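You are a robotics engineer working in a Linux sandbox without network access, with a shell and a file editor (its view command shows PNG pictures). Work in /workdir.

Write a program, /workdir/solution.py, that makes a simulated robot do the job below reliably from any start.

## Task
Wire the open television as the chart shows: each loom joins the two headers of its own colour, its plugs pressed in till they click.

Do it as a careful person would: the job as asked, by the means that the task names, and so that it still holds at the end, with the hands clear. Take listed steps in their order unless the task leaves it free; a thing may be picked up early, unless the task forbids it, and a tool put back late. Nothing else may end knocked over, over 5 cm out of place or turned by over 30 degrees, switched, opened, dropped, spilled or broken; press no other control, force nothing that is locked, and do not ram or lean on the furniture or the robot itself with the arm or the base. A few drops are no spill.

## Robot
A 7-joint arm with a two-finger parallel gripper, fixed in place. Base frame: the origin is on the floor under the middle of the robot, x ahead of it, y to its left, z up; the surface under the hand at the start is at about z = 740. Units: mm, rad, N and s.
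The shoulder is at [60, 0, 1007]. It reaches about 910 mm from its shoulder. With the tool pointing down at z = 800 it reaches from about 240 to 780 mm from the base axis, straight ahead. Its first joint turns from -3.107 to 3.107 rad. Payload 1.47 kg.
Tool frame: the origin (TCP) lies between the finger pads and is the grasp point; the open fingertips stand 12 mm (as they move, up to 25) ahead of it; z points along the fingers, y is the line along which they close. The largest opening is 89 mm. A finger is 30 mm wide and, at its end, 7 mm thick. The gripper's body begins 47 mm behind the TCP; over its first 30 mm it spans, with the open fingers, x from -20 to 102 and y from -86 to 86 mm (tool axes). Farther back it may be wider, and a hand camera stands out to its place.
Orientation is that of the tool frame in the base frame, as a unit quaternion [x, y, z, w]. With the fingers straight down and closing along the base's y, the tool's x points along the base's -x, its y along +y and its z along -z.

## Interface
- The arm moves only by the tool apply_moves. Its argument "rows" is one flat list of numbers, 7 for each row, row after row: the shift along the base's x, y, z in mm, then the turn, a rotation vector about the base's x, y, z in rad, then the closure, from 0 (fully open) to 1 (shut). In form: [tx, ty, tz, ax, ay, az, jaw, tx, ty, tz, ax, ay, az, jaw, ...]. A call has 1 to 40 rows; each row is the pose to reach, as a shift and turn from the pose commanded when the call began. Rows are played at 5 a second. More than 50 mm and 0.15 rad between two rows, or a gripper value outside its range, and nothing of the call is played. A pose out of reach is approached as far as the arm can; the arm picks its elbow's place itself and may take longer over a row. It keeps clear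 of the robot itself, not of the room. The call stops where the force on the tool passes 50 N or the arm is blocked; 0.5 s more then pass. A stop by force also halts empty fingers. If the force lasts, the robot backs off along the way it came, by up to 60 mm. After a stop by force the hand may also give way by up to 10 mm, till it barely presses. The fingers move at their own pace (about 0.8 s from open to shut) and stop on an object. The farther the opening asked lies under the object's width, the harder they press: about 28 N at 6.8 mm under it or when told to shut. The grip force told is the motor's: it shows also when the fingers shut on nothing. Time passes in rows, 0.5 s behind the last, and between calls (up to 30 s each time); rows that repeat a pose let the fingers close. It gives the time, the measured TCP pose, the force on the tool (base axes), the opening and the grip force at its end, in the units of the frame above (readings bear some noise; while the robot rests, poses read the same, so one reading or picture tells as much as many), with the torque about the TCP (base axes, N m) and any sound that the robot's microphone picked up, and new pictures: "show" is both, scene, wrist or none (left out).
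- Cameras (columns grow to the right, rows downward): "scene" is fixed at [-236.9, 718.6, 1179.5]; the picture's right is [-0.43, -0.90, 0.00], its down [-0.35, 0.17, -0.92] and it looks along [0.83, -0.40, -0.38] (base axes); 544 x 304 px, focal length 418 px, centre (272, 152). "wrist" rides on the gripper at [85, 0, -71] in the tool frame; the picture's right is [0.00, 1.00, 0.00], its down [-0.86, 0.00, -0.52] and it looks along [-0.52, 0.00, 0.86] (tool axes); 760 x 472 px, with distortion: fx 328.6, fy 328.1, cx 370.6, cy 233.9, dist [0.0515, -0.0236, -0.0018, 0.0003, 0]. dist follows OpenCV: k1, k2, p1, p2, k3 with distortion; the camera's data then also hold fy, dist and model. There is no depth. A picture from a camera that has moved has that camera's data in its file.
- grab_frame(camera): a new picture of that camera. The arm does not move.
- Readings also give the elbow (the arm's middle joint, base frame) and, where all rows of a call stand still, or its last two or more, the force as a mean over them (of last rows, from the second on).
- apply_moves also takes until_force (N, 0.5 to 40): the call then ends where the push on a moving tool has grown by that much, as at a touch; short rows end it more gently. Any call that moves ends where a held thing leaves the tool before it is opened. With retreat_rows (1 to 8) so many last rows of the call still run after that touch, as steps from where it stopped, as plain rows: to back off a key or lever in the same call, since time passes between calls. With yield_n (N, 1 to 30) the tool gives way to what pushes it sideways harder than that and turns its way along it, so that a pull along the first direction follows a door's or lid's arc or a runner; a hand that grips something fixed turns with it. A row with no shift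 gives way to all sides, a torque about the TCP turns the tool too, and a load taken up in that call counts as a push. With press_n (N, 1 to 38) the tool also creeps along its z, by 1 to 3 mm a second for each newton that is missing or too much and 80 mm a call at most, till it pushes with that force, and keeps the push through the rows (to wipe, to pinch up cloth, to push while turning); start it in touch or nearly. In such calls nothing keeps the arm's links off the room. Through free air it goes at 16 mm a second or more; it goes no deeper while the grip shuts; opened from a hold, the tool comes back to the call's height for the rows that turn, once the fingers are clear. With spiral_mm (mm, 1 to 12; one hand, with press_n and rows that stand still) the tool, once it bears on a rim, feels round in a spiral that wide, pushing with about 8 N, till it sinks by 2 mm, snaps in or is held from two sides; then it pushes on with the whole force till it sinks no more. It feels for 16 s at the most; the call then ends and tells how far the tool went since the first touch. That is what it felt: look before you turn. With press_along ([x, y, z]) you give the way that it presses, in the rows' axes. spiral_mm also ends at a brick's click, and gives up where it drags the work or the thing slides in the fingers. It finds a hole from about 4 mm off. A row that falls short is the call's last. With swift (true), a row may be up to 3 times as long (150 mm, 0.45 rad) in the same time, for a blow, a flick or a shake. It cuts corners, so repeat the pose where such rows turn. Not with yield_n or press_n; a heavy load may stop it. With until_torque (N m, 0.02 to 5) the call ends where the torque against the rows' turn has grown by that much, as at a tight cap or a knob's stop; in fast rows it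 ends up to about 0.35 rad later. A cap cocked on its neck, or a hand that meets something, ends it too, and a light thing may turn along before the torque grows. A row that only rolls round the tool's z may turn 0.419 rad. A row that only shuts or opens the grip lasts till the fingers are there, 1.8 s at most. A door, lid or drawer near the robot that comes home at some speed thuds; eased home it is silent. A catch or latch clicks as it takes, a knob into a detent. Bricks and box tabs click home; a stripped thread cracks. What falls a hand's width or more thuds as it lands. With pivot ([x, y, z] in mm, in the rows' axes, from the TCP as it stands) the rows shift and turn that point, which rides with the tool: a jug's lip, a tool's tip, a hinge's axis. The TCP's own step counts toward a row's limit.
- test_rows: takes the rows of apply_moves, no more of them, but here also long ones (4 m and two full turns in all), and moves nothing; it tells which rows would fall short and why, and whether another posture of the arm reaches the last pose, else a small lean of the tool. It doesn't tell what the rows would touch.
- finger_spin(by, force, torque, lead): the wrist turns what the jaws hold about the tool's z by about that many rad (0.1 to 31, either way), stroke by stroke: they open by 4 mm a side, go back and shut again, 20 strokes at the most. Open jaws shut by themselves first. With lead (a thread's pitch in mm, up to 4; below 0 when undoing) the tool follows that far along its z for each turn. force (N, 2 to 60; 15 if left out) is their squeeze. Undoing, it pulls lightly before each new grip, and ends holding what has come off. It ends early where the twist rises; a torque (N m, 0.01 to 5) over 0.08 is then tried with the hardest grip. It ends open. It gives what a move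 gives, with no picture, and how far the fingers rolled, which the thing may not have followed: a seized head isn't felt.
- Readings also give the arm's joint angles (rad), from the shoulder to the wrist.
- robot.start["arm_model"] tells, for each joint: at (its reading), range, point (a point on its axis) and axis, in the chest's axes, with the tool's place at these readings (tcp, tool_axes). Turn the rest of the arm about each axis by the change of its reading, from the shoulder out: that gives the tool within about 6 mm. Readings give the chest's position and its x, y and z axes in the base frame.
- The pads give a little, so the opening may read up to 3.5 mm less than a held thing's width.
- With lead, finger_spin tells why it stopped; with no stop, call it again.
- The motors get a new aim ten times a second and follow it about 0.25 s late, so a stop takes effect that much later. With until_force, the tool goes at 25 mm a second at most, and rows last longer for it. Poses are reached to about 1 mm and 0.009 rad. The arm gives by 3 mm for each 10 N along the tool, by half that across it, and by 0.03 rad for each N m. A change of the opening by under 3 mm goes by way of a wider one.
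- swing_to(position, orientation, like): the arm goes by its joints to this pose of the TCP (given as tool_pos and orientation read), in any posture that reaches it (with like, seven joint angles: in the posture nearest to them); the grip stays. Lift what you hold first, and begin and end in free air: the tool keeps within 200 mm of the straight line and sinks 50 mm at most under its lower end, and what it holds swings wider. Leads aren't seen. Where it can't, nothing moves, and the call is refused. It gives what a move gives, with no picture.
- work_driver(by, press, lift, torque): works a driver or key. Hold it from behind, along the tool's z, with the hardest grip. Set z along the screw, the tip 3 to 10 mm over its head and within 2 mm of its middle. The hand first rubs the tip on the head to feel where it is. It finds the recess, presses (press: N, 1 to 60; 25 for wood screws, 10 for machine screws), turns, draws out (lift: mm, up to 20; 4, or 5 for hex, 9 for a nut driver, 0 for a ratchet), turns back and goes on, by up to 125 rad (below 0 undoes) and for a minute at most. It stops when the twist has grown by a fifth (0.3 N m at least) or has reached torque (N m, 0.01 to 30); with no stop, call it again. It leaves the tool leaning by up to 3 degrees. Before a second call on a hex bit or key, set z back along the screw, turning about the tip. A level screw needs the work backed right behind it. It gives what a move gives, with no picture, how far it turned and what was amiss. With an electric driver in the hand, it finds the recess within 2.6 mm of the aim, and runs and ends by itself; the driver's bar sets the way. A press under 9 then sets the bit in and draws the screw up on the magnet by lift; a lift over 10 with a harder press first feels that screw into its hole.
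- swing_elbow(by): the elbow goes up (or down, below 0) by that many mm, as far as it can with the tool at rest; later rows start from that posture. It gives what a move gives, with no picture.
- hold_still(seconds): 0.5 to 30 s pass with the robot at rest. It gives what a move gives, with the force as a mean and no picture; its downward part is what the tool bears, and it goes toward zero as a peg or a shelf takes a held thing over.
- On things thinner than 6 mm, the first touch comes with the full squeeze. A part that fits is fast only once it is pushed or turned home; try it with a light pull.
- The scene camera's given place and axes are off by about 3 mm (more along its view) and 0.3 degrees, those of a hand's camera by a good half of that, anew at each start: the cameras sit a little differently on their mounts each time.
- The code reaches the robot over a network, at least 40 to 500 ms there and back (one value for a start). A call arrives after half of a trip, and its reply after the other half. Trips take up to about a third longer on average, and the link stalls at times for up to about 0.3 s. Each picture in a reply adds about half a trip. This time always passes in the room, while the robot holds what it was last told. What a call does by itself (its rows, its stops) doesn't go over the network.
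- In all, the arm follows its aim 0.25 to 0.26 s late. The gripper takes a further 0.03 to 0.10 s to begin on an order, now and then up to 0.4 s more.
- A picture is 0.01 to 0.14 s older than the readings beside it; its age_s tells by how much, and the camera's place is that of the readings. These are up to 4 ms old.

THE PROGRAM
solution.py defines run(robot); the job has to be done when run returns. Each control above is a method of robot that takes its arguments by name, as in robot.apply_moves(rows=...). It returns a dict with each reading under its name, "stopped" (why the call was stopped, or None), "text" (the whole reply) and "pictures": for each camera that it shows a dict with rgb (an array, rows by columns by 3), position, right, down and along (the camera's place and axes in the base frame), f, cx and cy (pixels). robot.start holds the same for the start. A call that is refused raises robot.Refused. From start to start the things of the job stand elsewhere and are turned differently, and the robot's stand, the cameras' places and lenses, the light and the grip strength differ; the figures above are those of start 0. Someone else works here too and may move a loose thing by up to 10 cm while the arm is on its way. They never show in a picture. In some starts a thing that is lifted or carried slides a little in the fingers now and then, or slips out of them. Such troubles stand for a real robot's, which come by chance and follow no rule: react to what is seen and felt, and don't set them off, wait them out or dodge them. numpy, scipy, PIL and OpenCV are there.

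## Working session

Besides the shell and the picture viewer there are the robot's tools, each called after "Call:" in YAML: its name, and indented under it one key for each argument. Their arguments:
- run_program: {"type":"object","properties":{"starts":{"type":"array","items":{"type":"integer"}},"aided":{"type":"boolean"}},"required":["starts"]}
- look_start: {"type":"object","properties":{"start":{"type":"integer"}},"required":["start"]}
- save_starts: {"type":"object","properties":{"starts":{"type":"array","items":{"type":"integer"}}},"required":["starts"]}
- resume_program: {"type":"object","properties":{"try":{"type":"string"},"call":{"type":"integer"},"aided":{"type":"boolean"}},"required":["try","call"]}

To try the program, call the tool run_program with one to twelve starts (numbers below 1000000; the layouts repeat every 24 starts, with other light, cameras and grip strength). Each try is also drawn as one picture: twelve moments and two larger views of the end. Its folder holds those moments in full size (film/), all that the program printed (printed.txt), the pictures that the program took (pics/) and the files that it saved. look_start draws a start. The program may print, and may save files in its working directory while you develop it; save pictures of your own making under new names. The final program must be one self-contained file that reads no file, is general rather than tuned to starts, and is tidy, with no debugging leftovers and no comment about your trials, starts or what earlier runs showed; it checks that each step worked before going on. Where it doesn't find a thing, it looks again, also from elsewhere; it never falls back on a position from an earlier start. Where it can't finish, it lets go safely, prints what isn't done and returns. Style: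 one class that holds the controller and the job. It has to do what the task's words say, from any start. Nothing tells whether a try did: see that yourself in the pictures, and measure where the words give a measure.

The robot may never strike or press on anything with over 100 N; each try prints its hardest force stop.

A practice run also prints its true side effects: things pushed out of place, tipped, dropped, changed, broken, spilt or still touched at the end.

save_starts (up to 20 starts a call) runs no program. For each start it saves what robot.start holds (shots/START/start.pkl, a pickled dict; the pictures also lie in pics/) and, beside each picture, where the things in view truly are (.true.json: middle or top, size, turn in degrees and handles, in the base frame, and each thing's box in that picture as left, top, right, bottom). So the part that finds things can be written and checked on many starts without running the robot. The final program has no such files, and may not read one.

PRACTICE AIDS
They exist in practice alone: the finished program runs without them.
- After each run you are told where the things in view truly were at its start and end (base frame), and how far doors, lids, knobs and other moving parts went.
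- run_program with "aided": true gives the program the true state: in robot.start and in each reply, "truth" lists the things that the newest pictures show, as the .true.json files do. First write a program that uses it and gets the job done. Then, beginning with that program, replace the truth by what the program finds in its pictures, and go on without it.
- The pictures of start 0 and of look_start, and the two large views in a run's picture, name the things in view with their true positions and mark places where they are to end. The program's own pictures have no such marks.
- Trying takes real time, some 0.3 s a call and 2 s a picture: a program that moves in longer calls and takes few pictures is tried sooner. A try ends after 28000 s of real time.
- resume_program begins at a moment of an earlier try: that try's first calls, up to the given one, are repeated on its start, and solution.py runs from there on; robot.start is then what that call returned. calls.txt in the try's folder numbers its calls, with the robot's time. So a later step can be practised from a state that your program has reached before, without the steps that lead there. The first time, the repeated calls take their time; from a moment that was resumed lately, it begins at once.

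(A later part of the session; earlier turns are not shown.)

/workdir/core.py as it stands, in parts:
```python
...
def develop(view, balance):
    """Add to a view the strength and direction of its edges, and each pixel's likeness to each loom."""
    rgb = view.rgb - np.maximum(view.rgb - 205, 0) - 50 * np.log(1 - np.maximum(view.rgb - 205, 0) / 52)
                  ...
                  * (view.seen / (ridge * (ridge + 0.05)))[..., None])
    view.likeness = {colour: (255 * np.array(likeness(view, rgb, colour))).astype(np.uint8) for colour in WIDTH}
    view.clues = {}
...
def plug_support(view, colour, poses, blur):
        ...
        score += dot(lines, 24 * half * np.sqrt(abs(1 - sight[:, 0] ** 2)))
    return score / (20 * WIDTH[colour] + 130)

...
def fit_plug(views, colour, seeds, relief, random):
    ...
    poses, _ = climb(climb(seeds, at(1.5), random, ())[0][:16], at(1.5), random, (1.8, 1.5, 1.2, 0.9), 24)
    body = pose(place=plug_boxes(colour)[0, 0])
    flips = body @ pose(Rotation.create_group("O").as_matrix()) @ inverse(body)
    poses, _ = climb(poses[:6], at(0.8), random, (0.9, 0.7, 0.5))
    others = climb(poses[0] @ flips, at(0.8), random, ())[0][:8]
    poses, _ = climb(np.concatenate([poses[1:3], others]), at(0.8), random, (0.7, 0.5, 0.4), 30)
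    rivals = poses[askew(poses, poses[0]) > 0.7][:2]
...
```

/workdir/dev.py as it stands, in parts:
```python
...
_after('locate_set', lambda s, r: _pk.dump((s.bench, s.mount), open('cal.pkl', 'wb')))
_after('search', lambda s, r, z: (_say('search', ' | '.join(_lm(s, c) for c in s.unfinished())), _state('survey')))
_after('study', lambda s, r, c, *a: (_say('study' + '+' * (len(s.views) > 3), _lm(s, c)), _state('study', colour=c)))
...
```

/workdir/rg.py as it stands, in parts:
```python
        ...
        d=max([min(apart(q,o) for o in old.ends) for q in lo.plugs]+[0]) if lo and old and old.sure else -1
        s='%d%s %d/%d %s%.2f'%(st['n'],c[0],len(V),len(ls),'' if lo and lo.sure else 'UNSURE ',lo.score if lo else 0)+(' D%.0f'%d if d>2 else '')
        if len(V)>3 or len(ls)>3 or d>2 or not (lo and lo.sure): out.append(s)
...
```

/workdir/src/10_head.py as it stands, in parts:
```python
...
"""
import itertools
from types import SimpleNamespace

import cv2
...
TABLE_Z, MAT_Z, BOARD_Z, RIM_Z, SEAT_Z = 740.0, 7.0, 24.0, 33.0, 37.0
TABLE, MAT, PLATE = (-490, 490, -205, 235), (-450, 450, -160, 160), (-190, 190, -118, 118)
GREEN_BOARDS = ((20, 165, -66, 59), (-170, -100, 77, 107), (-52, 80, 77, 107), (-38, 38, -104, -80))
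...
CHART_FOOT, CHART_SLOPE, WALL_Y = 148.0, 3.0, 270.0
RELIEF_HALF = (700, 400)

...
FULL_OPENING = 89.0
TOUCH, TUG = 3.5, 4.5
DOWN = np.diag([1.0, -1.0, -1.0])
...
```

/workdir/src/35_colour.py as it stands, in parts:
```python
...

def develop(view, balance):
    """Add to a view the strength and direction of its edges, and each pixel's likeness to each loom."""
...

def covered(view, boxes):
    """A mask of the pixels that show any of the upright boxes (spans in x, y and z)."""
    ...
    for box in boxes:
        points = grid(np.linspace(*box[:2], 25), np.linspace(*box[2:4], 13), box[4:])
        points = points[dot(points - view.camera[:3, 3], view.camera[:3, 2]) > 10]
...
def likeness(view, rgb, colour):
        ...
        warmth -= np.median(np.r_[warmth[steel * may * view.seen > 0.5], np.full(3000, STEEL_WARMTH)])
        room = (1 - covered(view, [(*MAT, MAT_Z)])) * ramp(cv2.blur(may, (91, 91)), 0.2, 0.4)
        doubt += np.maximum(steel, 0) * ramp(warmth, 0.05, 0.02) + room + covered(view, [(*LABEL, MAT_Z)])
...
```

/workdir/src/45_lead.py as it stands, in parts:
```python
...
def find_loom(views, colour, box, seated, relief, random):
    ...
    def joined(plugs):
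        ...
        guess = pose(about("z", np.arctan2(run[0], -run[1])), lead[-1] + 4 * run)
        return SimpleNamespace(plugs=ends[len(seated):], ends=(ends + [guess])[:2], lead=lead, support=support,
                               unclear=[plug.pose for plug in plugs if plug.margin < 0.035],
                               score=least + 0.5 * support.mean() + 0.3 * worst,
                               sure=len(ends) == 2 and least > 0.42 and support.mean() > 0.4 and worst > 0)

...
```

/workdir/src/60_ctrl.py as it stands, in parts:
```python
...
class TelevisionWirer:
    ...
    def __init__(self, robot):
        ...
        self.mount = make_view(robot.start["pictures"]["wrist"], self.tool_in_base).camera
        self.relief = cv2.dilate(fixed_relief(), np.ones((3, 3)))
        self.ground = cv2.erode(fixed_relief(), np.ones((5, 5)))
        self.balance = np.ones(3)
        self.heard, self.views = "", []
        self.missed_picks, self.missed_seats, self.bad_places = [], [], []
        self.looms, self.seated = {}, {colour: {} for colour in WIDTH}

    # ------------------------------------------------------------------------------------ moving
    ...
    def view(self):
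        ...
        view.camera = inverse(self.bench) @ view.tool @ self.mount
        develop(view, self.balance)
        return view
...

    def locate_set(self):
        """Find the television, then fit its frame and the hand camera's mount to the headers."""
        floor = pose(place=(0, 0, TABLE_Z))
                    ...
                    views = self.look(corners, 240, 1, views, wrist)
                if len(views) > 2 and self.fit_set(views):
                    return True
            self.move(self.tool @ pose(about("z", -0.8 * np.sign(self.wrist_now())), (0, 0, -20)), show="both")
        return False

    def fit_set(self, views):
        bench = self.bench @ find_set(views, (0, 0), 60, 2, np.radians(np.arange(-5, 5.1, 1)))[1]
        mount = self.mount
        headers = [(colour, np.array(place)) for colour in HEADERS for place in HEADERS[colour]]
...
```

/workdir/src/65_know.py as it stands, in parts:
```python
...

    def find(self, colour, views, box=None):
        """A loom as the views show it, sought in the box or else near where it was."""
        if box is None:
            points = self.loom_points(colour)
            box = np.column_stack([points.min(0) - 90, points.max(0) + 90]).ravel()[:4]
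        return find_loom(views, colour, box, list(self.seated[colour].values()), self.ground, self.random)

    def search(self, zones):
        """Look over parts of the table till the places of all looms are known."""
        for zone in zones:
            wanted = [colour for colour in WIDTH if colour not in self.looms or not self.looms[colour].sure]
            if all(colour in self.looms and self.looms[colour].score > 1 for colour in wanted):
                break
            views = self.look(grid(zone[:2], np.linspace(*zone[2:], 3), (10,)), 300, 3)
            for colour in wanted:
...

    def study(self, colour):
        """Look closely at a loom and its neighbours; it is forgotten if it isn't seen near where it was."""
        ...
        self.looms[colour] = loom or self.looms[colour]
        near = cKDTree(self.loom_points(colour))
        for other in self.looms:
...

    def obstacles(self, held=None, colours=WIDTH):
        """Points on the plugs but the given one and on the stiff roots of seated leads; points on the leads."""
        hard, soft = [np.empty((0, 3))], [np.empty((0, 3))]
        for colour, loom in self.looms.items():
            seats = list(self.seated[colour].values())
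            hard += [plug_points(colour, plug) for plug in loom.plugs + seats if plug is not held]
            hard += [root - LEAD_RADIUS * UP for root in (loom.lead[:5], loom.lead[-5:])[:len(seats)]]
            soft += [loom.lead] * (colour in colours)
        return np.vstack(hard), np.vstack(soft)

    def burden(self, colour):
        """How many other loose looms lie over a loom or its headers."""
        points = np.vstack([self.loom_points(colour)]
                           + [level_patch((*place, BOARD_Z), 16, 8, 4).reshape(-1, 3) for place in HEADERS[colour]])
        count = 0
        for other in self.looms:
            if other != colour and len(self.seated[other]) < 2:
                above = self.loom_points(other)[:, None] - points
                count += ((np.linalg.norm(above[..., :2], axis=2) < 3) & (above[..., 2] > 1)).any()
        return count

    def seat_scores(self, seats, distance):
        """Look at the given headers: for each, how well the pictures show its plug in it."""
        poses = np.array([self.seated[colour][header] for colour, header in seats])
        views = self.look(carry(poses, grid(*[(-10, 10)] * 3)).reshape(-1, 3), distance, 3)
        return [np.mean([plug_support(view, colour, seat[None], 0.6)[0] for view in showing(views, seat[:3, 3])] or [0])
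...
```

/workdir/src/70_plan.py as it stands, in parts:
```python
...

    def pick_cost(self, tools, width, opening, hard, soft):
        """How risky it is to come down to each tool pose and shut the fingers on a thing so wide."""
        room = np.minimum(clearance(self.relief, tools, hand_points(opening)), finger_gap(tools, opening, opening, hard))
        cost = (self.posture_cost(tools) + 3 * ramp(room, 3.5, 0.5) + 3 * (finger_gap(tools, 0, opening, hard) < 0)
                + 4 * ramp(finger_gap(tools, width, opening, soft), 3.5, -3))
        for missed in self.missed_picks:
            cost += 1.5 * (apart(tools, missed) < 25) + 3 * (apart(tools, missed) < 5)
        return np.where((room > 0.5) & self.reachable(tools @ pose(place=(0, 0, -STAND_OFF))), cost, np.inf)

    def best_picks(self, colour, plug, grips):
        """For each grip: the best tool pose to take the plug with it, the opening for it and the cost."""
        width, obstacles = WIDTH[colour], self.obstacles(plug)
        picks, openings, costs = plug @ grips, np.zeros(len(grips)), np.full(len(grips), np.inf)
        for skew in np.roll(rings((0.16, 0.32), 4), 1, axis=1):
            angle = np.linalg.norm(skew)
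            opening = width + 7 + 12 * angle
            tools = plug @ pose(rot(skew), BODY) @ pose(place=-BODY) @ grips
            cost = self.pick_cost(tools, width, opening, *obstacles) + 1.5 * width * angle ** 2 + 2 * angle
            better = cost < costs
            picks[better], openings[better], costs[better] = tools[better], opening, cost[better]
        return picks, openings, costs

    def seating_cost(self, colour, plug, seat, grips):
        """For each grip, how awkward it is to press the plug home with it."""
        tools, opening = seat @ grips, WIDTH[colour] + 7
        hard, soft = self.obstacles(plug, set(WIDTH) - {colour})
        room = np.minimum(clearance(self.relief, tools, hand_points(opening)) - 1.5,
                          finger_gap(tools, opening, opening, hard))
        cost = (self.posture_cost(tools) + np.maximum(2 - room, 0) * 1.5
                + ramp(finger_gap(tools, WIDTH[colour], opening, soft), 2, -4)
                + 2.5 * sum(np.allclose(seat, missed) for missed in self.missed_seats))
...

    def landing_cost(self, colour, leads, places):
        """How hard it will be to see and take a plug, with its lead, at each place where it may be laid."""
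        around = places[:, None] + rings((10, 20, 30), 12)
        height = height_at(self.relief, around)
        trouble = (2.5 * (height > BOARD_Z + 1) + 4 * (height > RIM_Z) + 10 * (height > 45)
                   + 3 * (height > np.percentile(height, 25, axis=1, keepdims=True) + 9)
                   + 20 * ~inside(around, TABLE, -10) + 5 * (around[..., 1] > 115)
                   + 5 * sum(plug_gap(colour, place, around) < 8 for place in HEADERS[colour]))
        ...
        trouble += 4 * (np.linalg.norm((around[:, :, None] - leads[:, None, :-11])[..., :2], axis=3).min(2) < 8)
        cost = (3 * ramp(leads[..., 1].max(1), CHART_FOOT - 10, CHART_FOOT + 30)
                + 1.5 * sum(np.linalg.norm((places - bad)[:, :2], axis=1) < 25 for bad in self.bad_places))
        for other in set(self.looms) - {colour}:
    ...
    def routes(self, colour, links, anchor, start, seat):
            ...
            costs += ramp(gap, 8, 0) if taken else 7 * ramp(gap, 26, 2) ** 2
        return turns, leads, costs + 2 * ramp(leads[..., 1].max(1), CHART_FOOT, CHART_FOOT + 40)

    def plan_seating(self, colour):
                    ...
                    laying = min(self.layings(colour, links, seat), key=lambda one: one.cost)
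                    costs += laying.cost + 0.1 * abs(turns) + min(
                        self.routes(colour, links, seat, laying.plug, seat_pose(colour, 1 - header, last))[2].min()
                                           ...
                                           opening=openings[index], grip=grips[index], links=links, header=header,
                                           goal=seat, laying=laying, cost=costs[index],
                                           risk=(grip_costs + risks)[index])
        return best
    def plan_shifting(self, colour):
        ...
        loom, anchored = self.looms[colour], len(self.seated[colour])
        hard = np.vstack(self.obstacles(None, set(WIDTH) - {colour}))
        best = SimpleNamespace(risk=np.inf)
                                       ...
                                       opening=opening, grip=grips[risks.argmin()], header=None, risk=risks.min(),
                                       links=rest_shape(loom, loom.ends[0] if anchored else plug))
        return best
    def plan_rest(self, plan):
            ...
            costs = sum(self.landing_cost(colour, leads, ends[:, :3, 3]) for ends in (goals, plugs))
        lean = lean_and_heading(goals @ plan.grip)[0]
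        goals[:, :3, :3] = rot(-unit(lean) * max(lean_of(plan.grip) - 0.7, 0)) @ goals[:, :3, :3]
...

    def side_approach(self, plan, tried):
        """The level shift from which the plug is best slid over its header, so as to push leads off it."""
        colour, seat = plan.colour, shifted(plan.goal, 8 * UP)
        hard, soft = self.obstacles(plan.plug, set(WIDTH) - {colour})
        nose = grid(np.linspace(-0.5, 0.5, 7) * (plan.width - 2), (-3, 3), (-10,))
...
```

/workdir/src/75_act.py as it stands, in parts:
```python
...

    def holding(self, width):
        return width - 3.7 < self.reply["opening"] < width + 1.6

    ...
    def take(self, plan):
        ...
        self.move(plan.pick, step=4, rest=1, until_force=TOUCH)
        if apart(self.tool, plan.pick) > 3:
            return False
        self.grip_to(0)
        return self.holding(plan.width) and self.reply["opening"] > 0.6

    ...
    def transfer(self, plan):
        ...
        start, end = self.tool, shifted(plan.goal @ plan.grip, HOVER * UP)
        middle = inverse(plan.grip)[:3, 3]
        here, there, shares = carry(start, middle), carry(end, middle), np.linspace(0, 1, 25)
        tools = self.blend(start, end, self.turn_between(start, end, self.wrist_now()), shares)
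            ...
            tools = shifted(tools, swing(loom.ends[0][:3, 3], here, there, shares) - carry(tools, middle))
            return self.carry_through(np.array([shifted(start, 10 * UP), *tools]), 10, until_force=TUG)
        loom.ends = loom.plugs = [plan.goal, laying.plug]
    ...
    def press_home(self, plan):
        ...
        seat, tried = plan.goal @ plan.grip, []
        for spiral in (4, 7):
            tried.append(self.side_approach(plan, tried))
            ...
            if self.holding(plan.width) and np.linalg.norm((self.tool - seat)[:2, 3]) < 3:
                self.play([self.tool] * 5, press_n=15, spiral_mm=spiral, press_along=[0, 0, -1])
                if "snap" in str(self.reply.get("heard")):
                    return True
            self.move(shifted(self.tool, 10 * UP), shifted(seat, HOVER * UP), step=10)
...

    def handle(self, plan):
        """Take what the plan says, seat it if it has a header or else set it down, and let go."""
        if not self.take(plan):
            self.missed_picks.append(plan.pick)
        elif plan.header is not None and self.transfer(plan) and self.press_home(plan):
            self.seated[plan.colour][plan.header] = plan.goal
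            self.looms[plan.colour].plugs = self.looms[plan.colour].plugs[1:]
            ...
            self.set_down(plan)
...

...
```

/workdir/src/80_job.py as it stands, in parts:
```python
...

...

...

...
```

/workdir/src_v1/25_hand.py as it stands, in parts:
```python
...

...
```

View /workdir/v/a.png

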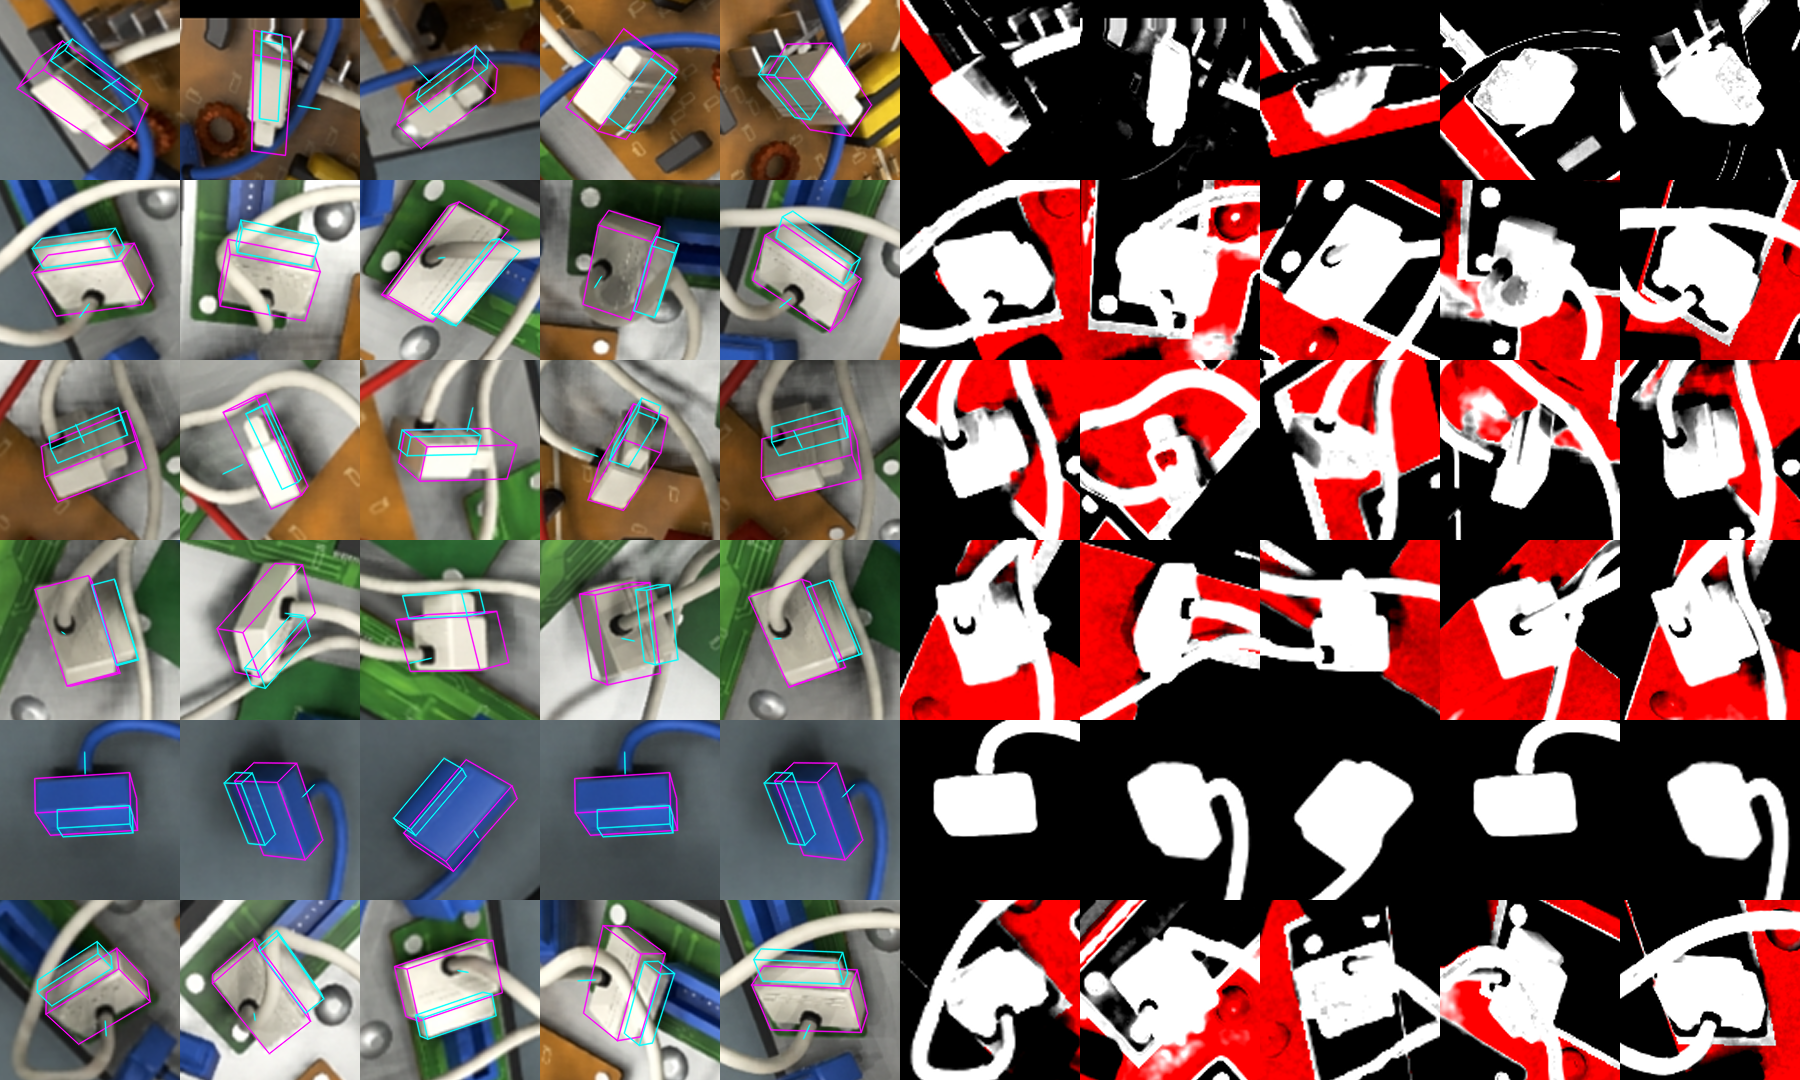

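```bash
cd /workdir && cp core.py core16.py && cat > /tmp/e.py <<'E'
from ed import *
sub('src/35_colour.py',('''    view.likeness = {''','''    view.specks = ramp(cv2.morphologyEx(logs.max(2), cv2.MORPH_BLACKHAT, np.ones((9, 9))), 0.1, 0.6)
    view.likeness = {'''),("the strength and direction of its edges, and each","its edges, its dark specks and each"))
sub('src/40_plug.py',('''    return score / (20 * WIDTH[colour] + 130)''','''    boot = ((LEAD_ROOT + (0, 1, 0) + 2.2 * unit(sight * (1, 0, 1))) @ axes)[:, 0] + origin
    return (score / (20 * WIDTH[colour] + 130)
            + 0.08 * ramp(sight[:, 0, 1], -0.1, 0.2) * (sample(view.specks, boot[:, :2] / boot[:, 2:]) - 0.3))'''),
('''    body = pose(place=plug_boxes(colour)[0, 0])
    flips = body @ pose(Rotation.create_group("O").as_matrix()) @ inverse(body)
''','''    flips = pose(Rotation.create_group("O").as_matrix(), 0.7 * BODY) @ pose(place=-0.7 * BODY)
'''),
('''climb(poses[0] @ flips, at(0.8), random, ())[0][:8]''','''climb(poses[0] @ flips, at(0.8), random, (1.5, 1.1, 0.8), 24)[0][:8]'''),
('[poses[1:3], others]','[poses[:3], others]'))
E
python /tmp/e.py; ./build.sh dev; cat > rg2.py <<'E'
# replay all studies with loose plugs; print those that change / are unsure / unclear
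from dv import *
from core import *
for run in sys.argv[1:]:
    run=os.path.basename(run); W,L,_=calibrated(run,False); S=states(run); out=[]; N=0; t=time.time()
    for p,st in zip(S,S[1:]):
        if st['tag']!='study' or len(st['seated'][st['colour']])==2 or st['colour'] not in st['looms']: continue
        c=st['colour']; ls=[l for l in pics(L) if p['n']<l['n']<=st['n'] and 'study' in l['who']]
        W.seated=st['seated']; W.looms=dict(st['looms']); old=st['looms'][c]; V=[]; N+=1
        for k in (3,5,8):
            if k>len(ls) and V: break
            V+=views_of(W,ls[len(V):k]); lo=W.find(c,V[-5:])
            if lo and lo.sure and (k>3 or not lo.unclear): break
        d=max([min(apart(q,o)+5*askew(q,o) for o in old.ends) for q in lo.plugs]+[0]) if lo else -1
        s='%d%s %d/%d %s%.2f'%(st['n'],c[0],len(V),len(ls),('?' if lo.unclear else '') if lo and lo.sure else 'UNSURE ',lo.score if lo else 0)+(' D%.0f(was %.2f)'%(d,old.score) if d>3 else '')
        if len(V)>3 or d>3 or not (lo and lo.sure) or lo.unclear: out.append(s)
    print(run,N,'%.0fs'%(time.time()-t),' | '.join(out),flush=True); del W,L,S,V
E
python rg2.py 016_start28 016_start26 015_start41 & python rg2.py 016_start34 016_start30 016_start27; wait
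```

```text
1513 solution.py
016_start34 19 30s 155b 5/5 1.74 D3(was 1.59)
016_start30 17 33s 202w 5/5 1.47 | 256g 5/5 1.74
016_start28 29 67s 203w 5/5 1.29 D9(was 1.21) | 236w 5/5 ?1.26 D3(was 1.29) | 265w 5/5 1.63 D16(was 1.48) | 291w 3/5 1.71 D15(was 1.47) | 304b 5/5 1.48 | 321b 5/5 1.58 D9(was 1.41) | 436w 5/5 1.25 D6(was 1.23) | 448w 5/5 1.36 D10(was 1.28) | 469w 3/5 1.77 D3(was 1.67) | 483w 5/5 ?1.48 D17(was 1.44) | 503w 5/5 1.37
016_start27 16 25s 208b 5/5 1.73 | 269w 5/5 1.45
016_start26 14 25s 233o 5/5 1.30
015_start41 17 26s 68g 3/3 ?1.34 D22(was 1.31) | 90g 3/3 ?1.42 D20(was 1.37) | 233w 3/8 1.69 D10(was 1.63)
```

```bash
cd /workdir && grep -c "NOT CONF" runs/01[56]*/say.txt | grep -v :0; python calls.py 016_start31 394 398 | cut -c1-150;  python calls.py 016_start31 488 490 | cut -c1-150; python calls.py 016_start31 227 230 | cut -c1-150; python calls.py 016_start31 354 357 | cut -c1-150; H=40 python at.py 016_start31:375 016_start31:398 016_start31:490 016_start31:527 016_start31:574 016_start31:585
```

```text
394 1082s take>travel tip [-75.5 -12.1 101.6] lean [ 29. -40.] h120 F [-0.4  0.1  0.1] op 33.3 q7 0.8   
395 1084s take>move tip [-75.3  -9.6  72.6] lean [ 28. -40.] h120 F [-0.4 -0.3  0.2] op 33.3 q7 0.9   
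396 1084s confirm_plug>view tip [-75.3  -9.6  72.6] lean [ 28. -40.] h120 F [-0.4 -0.3  0.2] op 33.3 q7 0.9   
397 1086s take>move tip [-62.7  -1.9  57.9] lean [ 27. -40.] h119 F [0.3 0.5 0.1] op 33.3 q7 0.9   
398 1088s take>move tip [-55.    2.9  50. ] lean [ 27. -40.] h119 F [0.5 1.  0.4] op 33.3 q7 0.9  stopped in row 5: the force on 
488 1366s take>move tip [-314.5    2.1   39.8] lean [  4. -17.] h101 F [ 0.  -0.4 -0.2] op 30.9 q7 0.5   
489 1368s take>move tip [-308.7    4.    18.6] lean [  4. -17.] h101 F [-0.5 -0.4 -0.8] op 30.9 q7 0.5   
490 1370s take>grip_to tip [-311.3    7.3   25.3] lean [  5. -17.] h101 F [-1.8 -0.7  8.8] op 16.5 q7 0.5   
227 640s take>move tip [-24.  -29.5  36.9] lean [ 2. -4.] h22 F [-0.2  0.7  0.2] op 15.6 q7 0.8   
228 641s take>grip_to tip [-24.  -29.4  36.9] lean [ 2. -4.] h22 F [-0.   0.8 -0.9] op 2.8 q7 0.8   
229 647s carry_through>move tip [-56.7 -53.5  55.6] lean [13. 38.] h-48 F [-0.1  0.3  0.6] op 2.8 q7 1.3 pop  
230 648s set_down>move tip [-56.2 -53.8  38.5] lean [12. 38.] h-47 F [ 0.4 -0.9 -0.4] op 2.8 q7 1.2   
354 986s take>move tip [-24.5 -21.4  57.4] lean [14.  1.] h50 F [ 0.9 -0.1 -0.3] op 15.8 q7 -0.0   
355 987s take>grip_to tip [-24.5 -21.5  57.3] lean [14.  2.] h50 F [-0.1 -0.1  0.3] op 3.0 q7 -0.0   
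356 994s carry_through>move tip [-46.5 -80.3  72. ] lean [ 11. -39.] h124 F [ 0.  -0.8 -0.2] op 3.0 q7 0.3 pop  
357 996s set_down>move tip [-46.3 -80.1  41.2] lean [ 11. -39.] h124 F [-0.4  0.3  0. ] op 3.0 q7 0.4  stopped in row 8: the force on 
```

View /workdir/v/a.png

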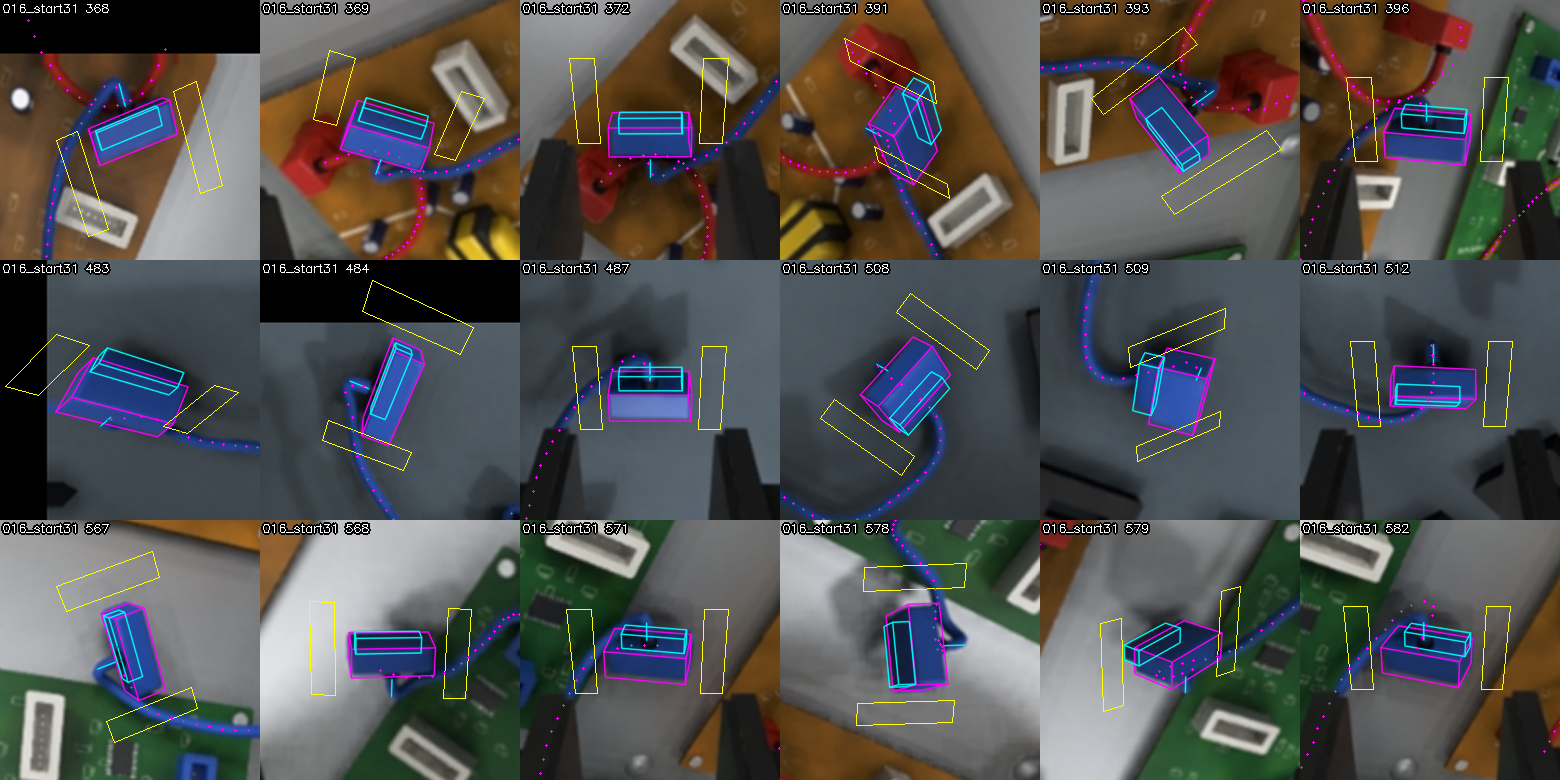

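```bash
cd /workdir && cp -r src src_v2 && cat > /tmp/e.py <<'E'
from ed import *
# ---- table
sub('src/10_head.py',('TABLE, MAT, PLATE = (-490, 490, -205, 235), (-450, 450, -160, 160), (-190, 190, -118, 118)','MAT, PLATE = (-450, 450, -160, 160), (-190, 190, -118, 118)'),
('import itertools\n','import itertools\nfrom collections import Counter\n'))
between('src/10_head.py','ZONES =','RELIEF_HALF','''# The table, the chart that leans on it and the wall behind, in the table's own frame.
TABLE, WALL_Y = (-488, 488, -233, 233), 250.0
CHART_HALF, CHART_FOOT, CHART_SLOPE, CHART_TOP = 207.0, 169.0, 4.5, 330.0
# Where looms are sought: at the table's ends, then all over it from nearer.
ZONES = ((-480, -190, -200, 200), (190, 480, -200, 200), (-220, 220, -230, 0), (-220, 220, 0, 200),
         *((*xs, *ys) for xs in ((-490, -200), (200, 490)) for ys in ((-230, 10), (10, 250))),
         (0, 190, -110, 110), (-190, 0, -110, 110))
''')
sub('src/10_head.py',('TOUCH, TUG = 3.5, 4.5','TOUCH, TUG, PRESS = 3.5, 3.5, 21.0'))
sub('src/25_hand.py',('''def fixed_relief():
    """The heights of the fixed things over the table, in cells of 1 mm."""''','''def fixed_relief(table, margin):
    """The heights of the fixed things in cells of 1 mm, with a margin round the chart and the wall."""'''),
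('''    x, y = cells[..., 0], cells[..., 1]
    chart = np.where(abs(x) < 225, np.clip((y - CHART_FOOT) * CHART_SLOPE, 0, 330), 0)
    return np.maximum(relief, np.where(y > WALL_Y, 1000, chart)).astype(np.float32)''','''    x, y, _ = np.moveaxis(carry(inverse(table), cells), 2, 0)
    chart = np.clip((y + margin / 2 - CHART_FOOT) * CHART_SLOPE, 0, CHART_TOP) * (abs(x) < CHART_HALF + margin)
    return np.maximum(relief, np.where(y + margin > WALL_Y, 1000, chart)).astype(np.float32)'''))
sub('src/30_pic.py',('def rim_match(','''def find_table(views):
    """The table's pose at which the warm colour of its wood ends all along its outline."""
    x, y = TABLE[1::2]
    right = np.array([(x, -y, 0), (x, y, 0), (CHART_HALF, y, 0), (CHART_HALF, CHART_FOOT + 2, 0)])
    corners = np.vstack([right, right[::-1] * (-1, 1, 1), right[:1]])
    sides = [np.linspace(a, b, 2 + int(np.linalg.norm(b - a) / 25))[1:-1] for a, b in zip(corners, corners[1:])]
    inward = np.vstack([0 * side + unit(np.cross(UP, side[1] - side[0])) for side in sides])
    best = np.zeros(3)
    for span, band in ((48, 8), (9, 3), (2, 2)):
        trials = best + grid(*[np.linspace(-span, span, 13)] * 3)
        frames, score = pose(about("z", trials[:, 2] / 800), trials * (1, 1, 0)), 0
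        bands = [carry(frames, np.vstack(sides) + side * band / 2 * inward) for side in (1, -1)]
        for view in views:
            warmth = cv2.blur(np.log((view.rgb[..., 0] + 10) / (view.rgb[..., 2] + 10)), (band, band))
            within, without = (sample(np.dstack([warmth, view.seen]), project(view, points)) for points in bands)
            score += (np.clip(within - without, -0.1, 0.8)[..., 0] * ((within * without)[..., 1] > 0.99)).sum(1)
        best = trials[score.argmax()]
    return frames[score.argmax()]


def rim_match('''))
sub('src/35_colour.py',('def develop(view, balance):','def develop(view, balance, table):'),
('''    view.likeness = {''','''    view.room = 1 - covered(view, [(*TABLE[:3], CHART_FOOT, 0), (TABLE[0], -CHART_HALF, *TABLE[2:], 0),
                                   (CHART_HALF, *TABLE[1:], 0)], table)
    view.likeness = {'''),
('def covered(view, boxes):','def covered(view, boxes, frame=np.eye(4)):'),
('points = grid(np.linspace(*box[:2], 25), np.linspace(*box[2:4], 13), box[4:])','points = carry(frame, grid(np.linspace(*box[:2], 25), np.linspace(*box[2:4], 13), box[4:]))'),
('room = (1 - covered(view, [(*MAT, MAT_Z)])) * ramp','room = view.room * ramp'))
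sub('src/45_lead.py',('''        return SimpleNamespace(plugs=ends[len(seated):], ends=(ends + [guess])[:2], lead=lead, support=support,
                               unclear=[plug.pose for plug in plugs if plug.margin < 0.035],
                               score=least + 0.5 * support.mean() + 0.3 * worst,
                               sure=len(ends) == 2 and least > 0.42 and support.mean() > 0.4 and worst > 0)''',
'''        score = least + 0.5 * support.mean() + 0.3 * worst
        sure = len(ends) == 2 and least > 0.42 and support.mean() > 0.4 and worst > 0 and score > 0.9
        return SimpleNamespace(plugs=ends[len(seated):], ends=(ends + [guess])[:2], lead=lead, support=support,
                               unclear=[plug.pose for plug in plugs if plug.margin < 0.035], score=score, sure=sure,
                               likely=sure or bool(seated) or score > 0.8 and not inside(lead[0], PLATE, 5))'''))
sub('src/60_ctrl.py',('''        self.relief = cv2.dilate(fixed_relief(), np.ones((3, 3)))
        self.ground = cv2.erode(fixed_relief(), np.ones((5, 5)))
''','''        self.set_table(pose(), 30)
'''),('develop(view, self.balance)','develop(view, self.balance, self.table)'),
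('''        self.looms, self.seated = {}, {colour: {} for colour in WIDTH}
''','''        self.looms, self.seated, self.daring = {}, {colour: {} for colour in WIDTH}, Counter()
'''),
('''    def locate_set(self):
        """Find the television, then fit its frame and the hand camera's mount to the headers."""''','''    def set_table(self, table, margin):
        relief = fixed_relief(table, margin)
        self.table = table
        self.relief, self.ground = cv2.dilate(relief, np.ones((3, 3))), cv2.erode(relief, np.ones((5, 5)))

    def locate_set(self):
        """Find the television, and the table under it."""'''),
('''self.fit_set(views):
                    return True''','''self.fit_set(views):
                    for end in (1, -1):
                        views = self.look(grid((220 * end, 500 * end), (-230, 0, 260), (0,)), 320, 1, views)
                    self.set_table(find_table(views), 12)
                    return True'''),
('''    def fit_set(self, views):
''','''    def fit_set(self, views):
        """Fit the bench frame and the hand camera's mount to the headers; False if they don't fit."""
'''))
between('src/65_know.py','    def search(self','    def study(','''    def search(self):
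        """Look over the table, part by part, till the places of all looms are known."""
        for zone in ZONES:
            wanted = [colour for colour in WIDTH if colour not in self.looms or not self.looms[colour].likely]
            if not wanted:
                break
            points = grid(zone[:2], np.linspace(*zone[2:], 3), (10,))
            views = self.look(points, min(0.62 * np.linalg.norm(np.ptp(points, axis=0)), 300), 3)
            for colour in wanted:
                loom, known = self.find(colour, views, points, 45), self.looms.get(colour)
                if loom and loom.score + loom.likely > (known.score if known else 0.8):
                    self.looms[colour] = loom

''')
between('src/65_know.py','    def find(self','        return find_loom','''    def find(self, colour, views, points=None, margin=90):
        """A loom as the views show it, sought round the points or else round where it was."""
        points = self.loom_points(colour) if points is None else points
        box = np.column_stack([points.min(0) - margin, points.max(0) + margin]).ravel()[:4]
''')
between('src/65_know.py','        near = cKDTree(self.loom_points(colour))','    def obstacles','''        points = self.loom_points(colour)
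        for other in set(WIDTH) - {colour}:
            near = other in self.looms and cKDTree(points).query(self.loom_points(other))[0].min() < 45
            if near or not self.seated[other]:
                seen = self.find(other, views) if near else self.find(other, views, points, 50)
                if seen and seen.sure and (near or seen.score > 1.2):
                    self.looms[other] = seen
        if not self.seated[colour] and not (loom and loom.likely):
            del self.looms[colour]

''')
between('src/65_know.py','    def burden','    def seat_scores','''    def burden(self, colour):
        """How many other loose looms lie across a loom or over its headers."""
        def spine(loom):
            return np.vstack([loom.lead, (loom.lead[1:] + loom.lead[:-1]) / 2]
                             + [carry(plug, grid(np.arange(-6, 7, 2), (0, 3), (3,))) for plug in loom.ends])

        points = np.vstack([spine(self.looms[colour])]
                           + [level_patch((*place, BOARD_Z), 16, 8, 2).reshape(-1, 3) for place in HEADERS[colour]])
        count = 0
        for other in set(self.looms) & set(self.unfinished()) - {colour}:
            above = spine(self.looms[other])[:, None] - points
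            count += (ramp(np.linalg.norm(above[..., :2], axis=2), 2.5, 1.2) * ramp(above[..., 2], 0, 2.5)).max()
        return count

''')
sub('src/65_know.py',('''    def obstacles(self, held=None, colours=WIDTH):
        """Points on the plugs but the given one and on the stiff roots of seated leads; points on the leads."""
        hard, soft = [np.empty((0, 3))], [np.empty((0, 3))]
        for colour, loom in self.looms.items():
            seats = list(self.seated[colour].values())
            hard += [plug_points(colour, plug) for plug in loom.plugs + seats if plug is not held]''','''    def obstacles(self, own, held=None):
        """Points on all plugs but the held one and on the stiff roots of seated leads; points on other looms' leads."""
        hard, soft = [np.empty((0, 3))], [np.empty((0, 3))]
        for colour, loom in self.looms.items():
            seats = list(self.seated[colour].values())
            hard += [plug_points(colour, plug) for plug in loom.plugs + seats if plug is not held]'''),('(colour in colours)','(colour != own)'))
# ---- planning
between('src/70_plan.py','    def pick_cost','    def seating_cost','''    def pick_cost(self, tools, width, opening, hard, soft):
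        """How risky it is to come down to each tool pose and shut the fingers on a thing so wide."""
        room = np.min([finger_gap(tools, opening, opening, hard)]
                      + [clearance(self.relief, tools, hand_points(gap)) for gap in np.arange(opening, width - 1, -12)], 0)
        cost = (self.posture_cost(tools) + 3 * ramp(room, 3.5, 0.5) + 4 * (finger_gap(tools, 0, opening, hard) < 0)
                + 4 * ramp(finger_gap(tools, width, opening, soft), 3.5, -3))
        for missed in self.missed_picks:
            cost += 1.5 * (apart(tools, missed) < 25) + 3 * (apart(tools, missed) < 5)
        return np.where((room > 0.5) & self.reachable(tools @ pose(place=(0, 0, -STAND_OFF))), cost, np.inf)

    def best_picks(self, colour, plug, grips):
        """For each grip: the best tool pose to take the plug with it, the opening for it and the cost.

        A finger that comes down on the plug's own lead topples the plug, so it rather comes down beyond it.
        """
        width, lead, obstacles = WIDTH[colour], self.looms[colour].lead, self.obstacles(colour, plug)
        picks, openings, costs = plug @ grips, np.zeros(len(grips)), np.full(len(grips), np.inf)
        skews = np.roll(rings((0.16, 0.32), 4), 1, axis=1)
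        for skew, wider in [(skew, 0) for skew in skews] + [(skews[0], 9), (skews[0], 18)]:
            angle = np.linalg.norm(skew)
            opening = width + 7 + 12 * angle + wider
            tools = plug @ pose(rot(skew), BODY) @ pose(place=-BODY) @ grips
            cost = (self.pick_cost(tools, width, opening, *obstacles) + 1.5 * width * angle ** 2 + 2 * angle + wider / 20
                    + 4 * ramp(finger_gap(tools, opening, opening, lead), 3, -2)
                    + 2 * ramp(finger_gap(tools, width, opening, lead), 3, -2))
            better = cost < costs
            picks[better], openings[better], costs[better] = tools[better], opening, cost[better]
        return picks, openings, costs

''')
sub('src/70_plan.py',('self.obstacles(plug, set(WIDTH) - {colour})','self.obstacles(colour, plug)'),
('self.obstacles(None, set(WIDTH) - {colour})','self.obstacles(colour)'),('self.obstacles(plan.plug, set(WIDTH) - {colour})','self.obstacles(colour, plan.plug)'),
('''+ 20 * ~inside(around, TABLE, -10) + 5 * (around[..., 1] > 115)''','''+ 20 * ~inside(on_table, TABLE, -20) + 5 * (on_table[..., 1] > CHART_FOOT - 50)'''),
('''        height = height_at(self.relief, around)
''','''        height, on_table = height_at(self.relief, around), carry(inverse(self.table), around)
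'''),
('''(3 * ramp(leads[..., 1].max(1), CHART_FOOT - 10, CHART_FOOT + 30)
                + 1.5''','''(3 * self.against_chart(leads)
                + 1.5'''),
('costs + 2 * ramp(leads[..., 1].max(1), CHART_FOOT, CHART_FOOT + 40)','costs + 2 * self.against_chart(leads)'),
('''    def landing_cost(''','''    def against_chart(self, leads):
        return ramp(carry(inverse(self.table), leads)[..., 1].max(1), CHART_FOOT - 25, CHART_FOOT + 20)

    def landing_cost('''),
('''                    costs += laying.cost + 0.1 * abs(turns) + min(''','''                    toppled = sum(ramp(far[2, 2], 0.85, 0.2) for far in loom.plugs if far is not plug)
                    costs += laying.cost + 6 * toppled + 0.1 * abs(turns) + min('''),
('''goal=seat, laying=laying, cost=costs[index],
''','''goal=seat, laying=laying, cost=costs[index], tether=LENGTH[colour],
'''),
('''                                       links=rest_shape(loom, loom.ends[0] if anchored else plug))''','''                                       links=rest_shape(loom, loom.ends[0] if anchored else plug),
                                       tether=LENGTH[colour] - LEAD_STEP * index)'''))
between('src/70_plan.py','        lean = lean_and_heading(goals @ plan.grip)[0]','    def side_approach','''        index, swivel, most = grid(range(len(goals)), (0, -0.7, 0.7), (0.8, 0.4, 0)).T
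        index, tilt = index.astype(int), np.maximum(lean_of(plan.grip) - most, 0)
        goals = goals[index] @ pose(about("z", swivel))
        lean = lean_and_heading(goals @ plan.grip)[0]
        goals[:, :3, :3] = rot(-unit(lean) * tilt[:, None]) @ goals[:, :3, :3]
        room = np.minimum(clearance(self.relief, goals @ plan.grip, hand_points(plan.width + 7)) - 1,
                          clearance(self.relief, goals, plug_corners(colour)))
        goals[:, 2, 3] += 1 - room
        tools = goals @ plan.grip
        costs = (costs[index] + np.minimum(self.posture_cost(tools), 50) + 7 * tilt + abs(swivel)
                 + np.maximum(-room - 5, 0) / 4 + apart(tools, self.tool) / 300
                 + 0.4 * self.turn_between(self.tool, tools, self.wrist_now()) ** 2)
        if self.seated[colour]:
            costs += np.maximum(self.span(plan, tools) - self.leash(plan), 0)
        plan.goal, plan.laying = goals[costs.argmin()], layings[index[costs.argmin()]]

    def span(self, plan, tools):
        """How far the fingertips are from the loom's seated plug."""
        return np.linalg.norm(carry(tools, (0, 0, TIP)) - self.looms[plan.colour].ends[0][:3, 3], axis=-1)

    def leash(self, plan):
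        """How far from the seated plug the fingertips may go with the lead still slack."""
        return max(self.span(plan, plan.pick) + 4, 0.75 * plan.tether - 10)

''')
# ---- acting
sub('src/75_act.py',('''    def holding(self, width):
        return width - 3.7 < self.reply["opening"] < width + 1.6''','''    def holding(self, width):
        return abs(self.reply["opening"] - width - 0.3) < 4'''),
('''        return self.holding(plan.width) and self.reply["opening"] > 0.6''','''        others = np.vstack(self.obstacles(plan.colour, plan.plug))
        crowded = finger_gap(plan.pick[None], 0, plan.opening - 7, others)[0] < 2
        return self.holding(plan.width) and 0.6 < self.reply["opening"] < plan.width + (1.6 if crowded else 4.3)'''),
('''        if apart(self.tool, plan.pick) > 3:''','''        if apart(self.tool, plan.pick) > 3:'''),
('''            return self.carry_through(np.array([shifted(start, 10 * UP), *tools]), 10, until_force=TUG)''','''            excess = self.span(plan, tools) - max(self.leash(plan), self.span(plan, plan.goal @ plan.grip) + 5)
            inward = unit((loom.ends[0] - tools @ pose(place=middle))[:, :3, 3] * (1, 1, 0))
            tools = shifted(tools, inward * np.maximum(excess, 0)[:, None])
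            return self.carry_through(np.array([shifted(start, 10 * UP), *tools]), 10, until_force=TUG)'''),
('''        middle = inverse(plan.grip)[:3, 3]
''','''        middle = TIP * UP
'''),
('for spiral in (4, 7):','for spiral in (4, 6):'),
('''                self.play([self.tool] * 5, press_n=15, spiral_mm=spiral, press_along=[0, 0, -1])
                if "snap" in str(self.reply.get("heard")):
                    return True''','''                snaps = self.heard.count("snap")
                self.play([self.tool] * 5, press_n=15, spiral_mm=spiral, press_along=[0, 0, -1])
                if apart(self.tool, seat) < 6 and not self.reply["text"].count("held thing"):
                    self.play([self.tool] * 6, press_n=PRESS, press_along=[0, 0, -1])
                    self.move(shifted(self.tool, 0.5 * UP))
                if self.heard.count("snap") > snaps:
                    return True'''))
between('src/75_act.py','    def handle(self','    def press_again','''    def handle(self, plan):
        """Take what the plan says, seat it if it has a header or else set it down, and let go."""
        if not self.take(plan):
            self.missed_picks.append(plan.pick)
        elif plan.header is not None and self.transfer(plan) and self.press_home(plan):
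            self.seated[plan.colour][plan.header] = plan.goal
            self.looms[plan.colour].plugs = self.looms[plan.colour].plugs[1:]
            self.missed_picks, self.bad_places = [], []
        elif self.holding(plan.width):
            if plan.header is not None:
                self.missed_seats.append(plan.goal)
            self.set_down(plan)
        self.let_go(plan.width)

''')
between('src/75_act.py','    def press_again',None,'''    def press_all(self):
        """Go over the seated plugs and press on each with the shut fingertips."""
        self.opening = 0
        for colour, seat in sorted(((colour, seat) for colour in WIDTH for seat in self.seated[colour].values()),
                                   key=lambda one: np.arctan2(*one[1][:2, 3])):
            tools = seat @ pose(about("z", np.arange(12) * np.pi / 6) @ DOWN, (TIP + 10) * UP)
            hard, soft = self.obstacles(None, seat)
            costs = (self.pick_cost(tools, 0, 0, hard[:0], np.vstack([hard, soft]))
                     + 0.5 * abs(self.turn_between(self.tool, tools, self.wrist_now())))
            tool = tools[costs.argmin()]
            if np.isfinite(costs.min()) and self.travel(shifted(tool, 60 * UP)):
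                self.move(shifted(tool, 12 * UP), step=12, rest=1)
                self.move(shifted(tool, 3 * UP), step=4, rest=1, until_force=TOUCH)
                self.play([self.tool] * 7, press_n=15)
                self.move(shifted(tool, 60 * UP))
''')
between('src/80_job.py','    def next_loom',None,'''    def next_loom(self, colours):
        """A loom that is half in goes first; else the one that lies free and will be least in the way."""
        def cost(colour):
            return (20 * self.burden(colour) + min(self.plan_seating(colour).cost, 15) + LENGTH[colour] / 50
                    - 10 * inside(self.looms[colour].lead, PLATE).mean())

        return next((colour for colour in colours if self.seated[colour]), None) or min(colours, key=cost)

    def advance(self, colour):
        """Seat one of a loom's plugs or, where that is too risky, lay the loom out better."""
        plan, worth = self.plan_seating(colour), 5.5 + self.daring[colour]
        if plan.risk > worth:
            shifting = self.plan_shifting(colour)
            plan = shifting if plan.risk > max(worth + shifting.risk / 2, 3) else plan
        if np.isfinite(plan.risk):
            self.heard, count = "", len(self.seated[colour])
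            self.handle(plan)
            self.daring[colour] += 3 if plan.header is None else -2
            if len(self.seated[colour]) > count:
                self.daring[colour] = 0
            if "pop" in self.heard and self.inspect():
                self.press_all()

    def wire(self):
        """Work on the looms till each is home, is lost from sight or has had its tries."""
        tries = Counter()
        while waiting := [colour for colour in self.unfinished() if colour in self.looms and tries[colour] < 12]:
            colour = self.next_loom(waiting)
            tries[colour] += 1
            self.study(colour)
            if colour not in self.looms:
                tries[colour] += 3
                self.search()
            elif self.seated[colour] or self.burden(colour) < min(map(self.burden, waiting)) + 0.7:
                self.advance(colour)
                if colour not in self.unfinished():
                    self.study(colour)

    def run(self):
        try:
            for _ in range(3 if self.locate_set() else 0):
                self.search()
                self.wire()
                self.inspect()
                self.press_all()
                if self.inspect() and not self.unfinished():
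                    break
        except self.robot.Refused as refusal:
            print("A move was refused:", refusal)
            self.let_go(self.reply["opening"])
        for colour in self.unfinished():
            print(f"Not done: {2 - len(self.seated[colour])} of the {colour} loom's plugs not seated.")
''')
sub('dev.py',("lambda s, r, z: (_say('search'","lambda s, r: (_say('search'"))
E
python /tmp/e.py && ./build.sh dev; python --version; python - <<'E'
from dv import *
L=logs('016_start34'); print(L[148]['o']['stopped']); print(L[165]['o']['stopped'],L[165]['o']['wrist_force'])
E
```

```text
1601 solution.py
Python 3.13.15
stopped in row 5: the held thing left the tool; the commanded pose is now the measured one
stopped in row 5: it sank and bears again, or is held from two sides; the commanded pose is now the measured one [1.4, -0.9, 1.4]
```

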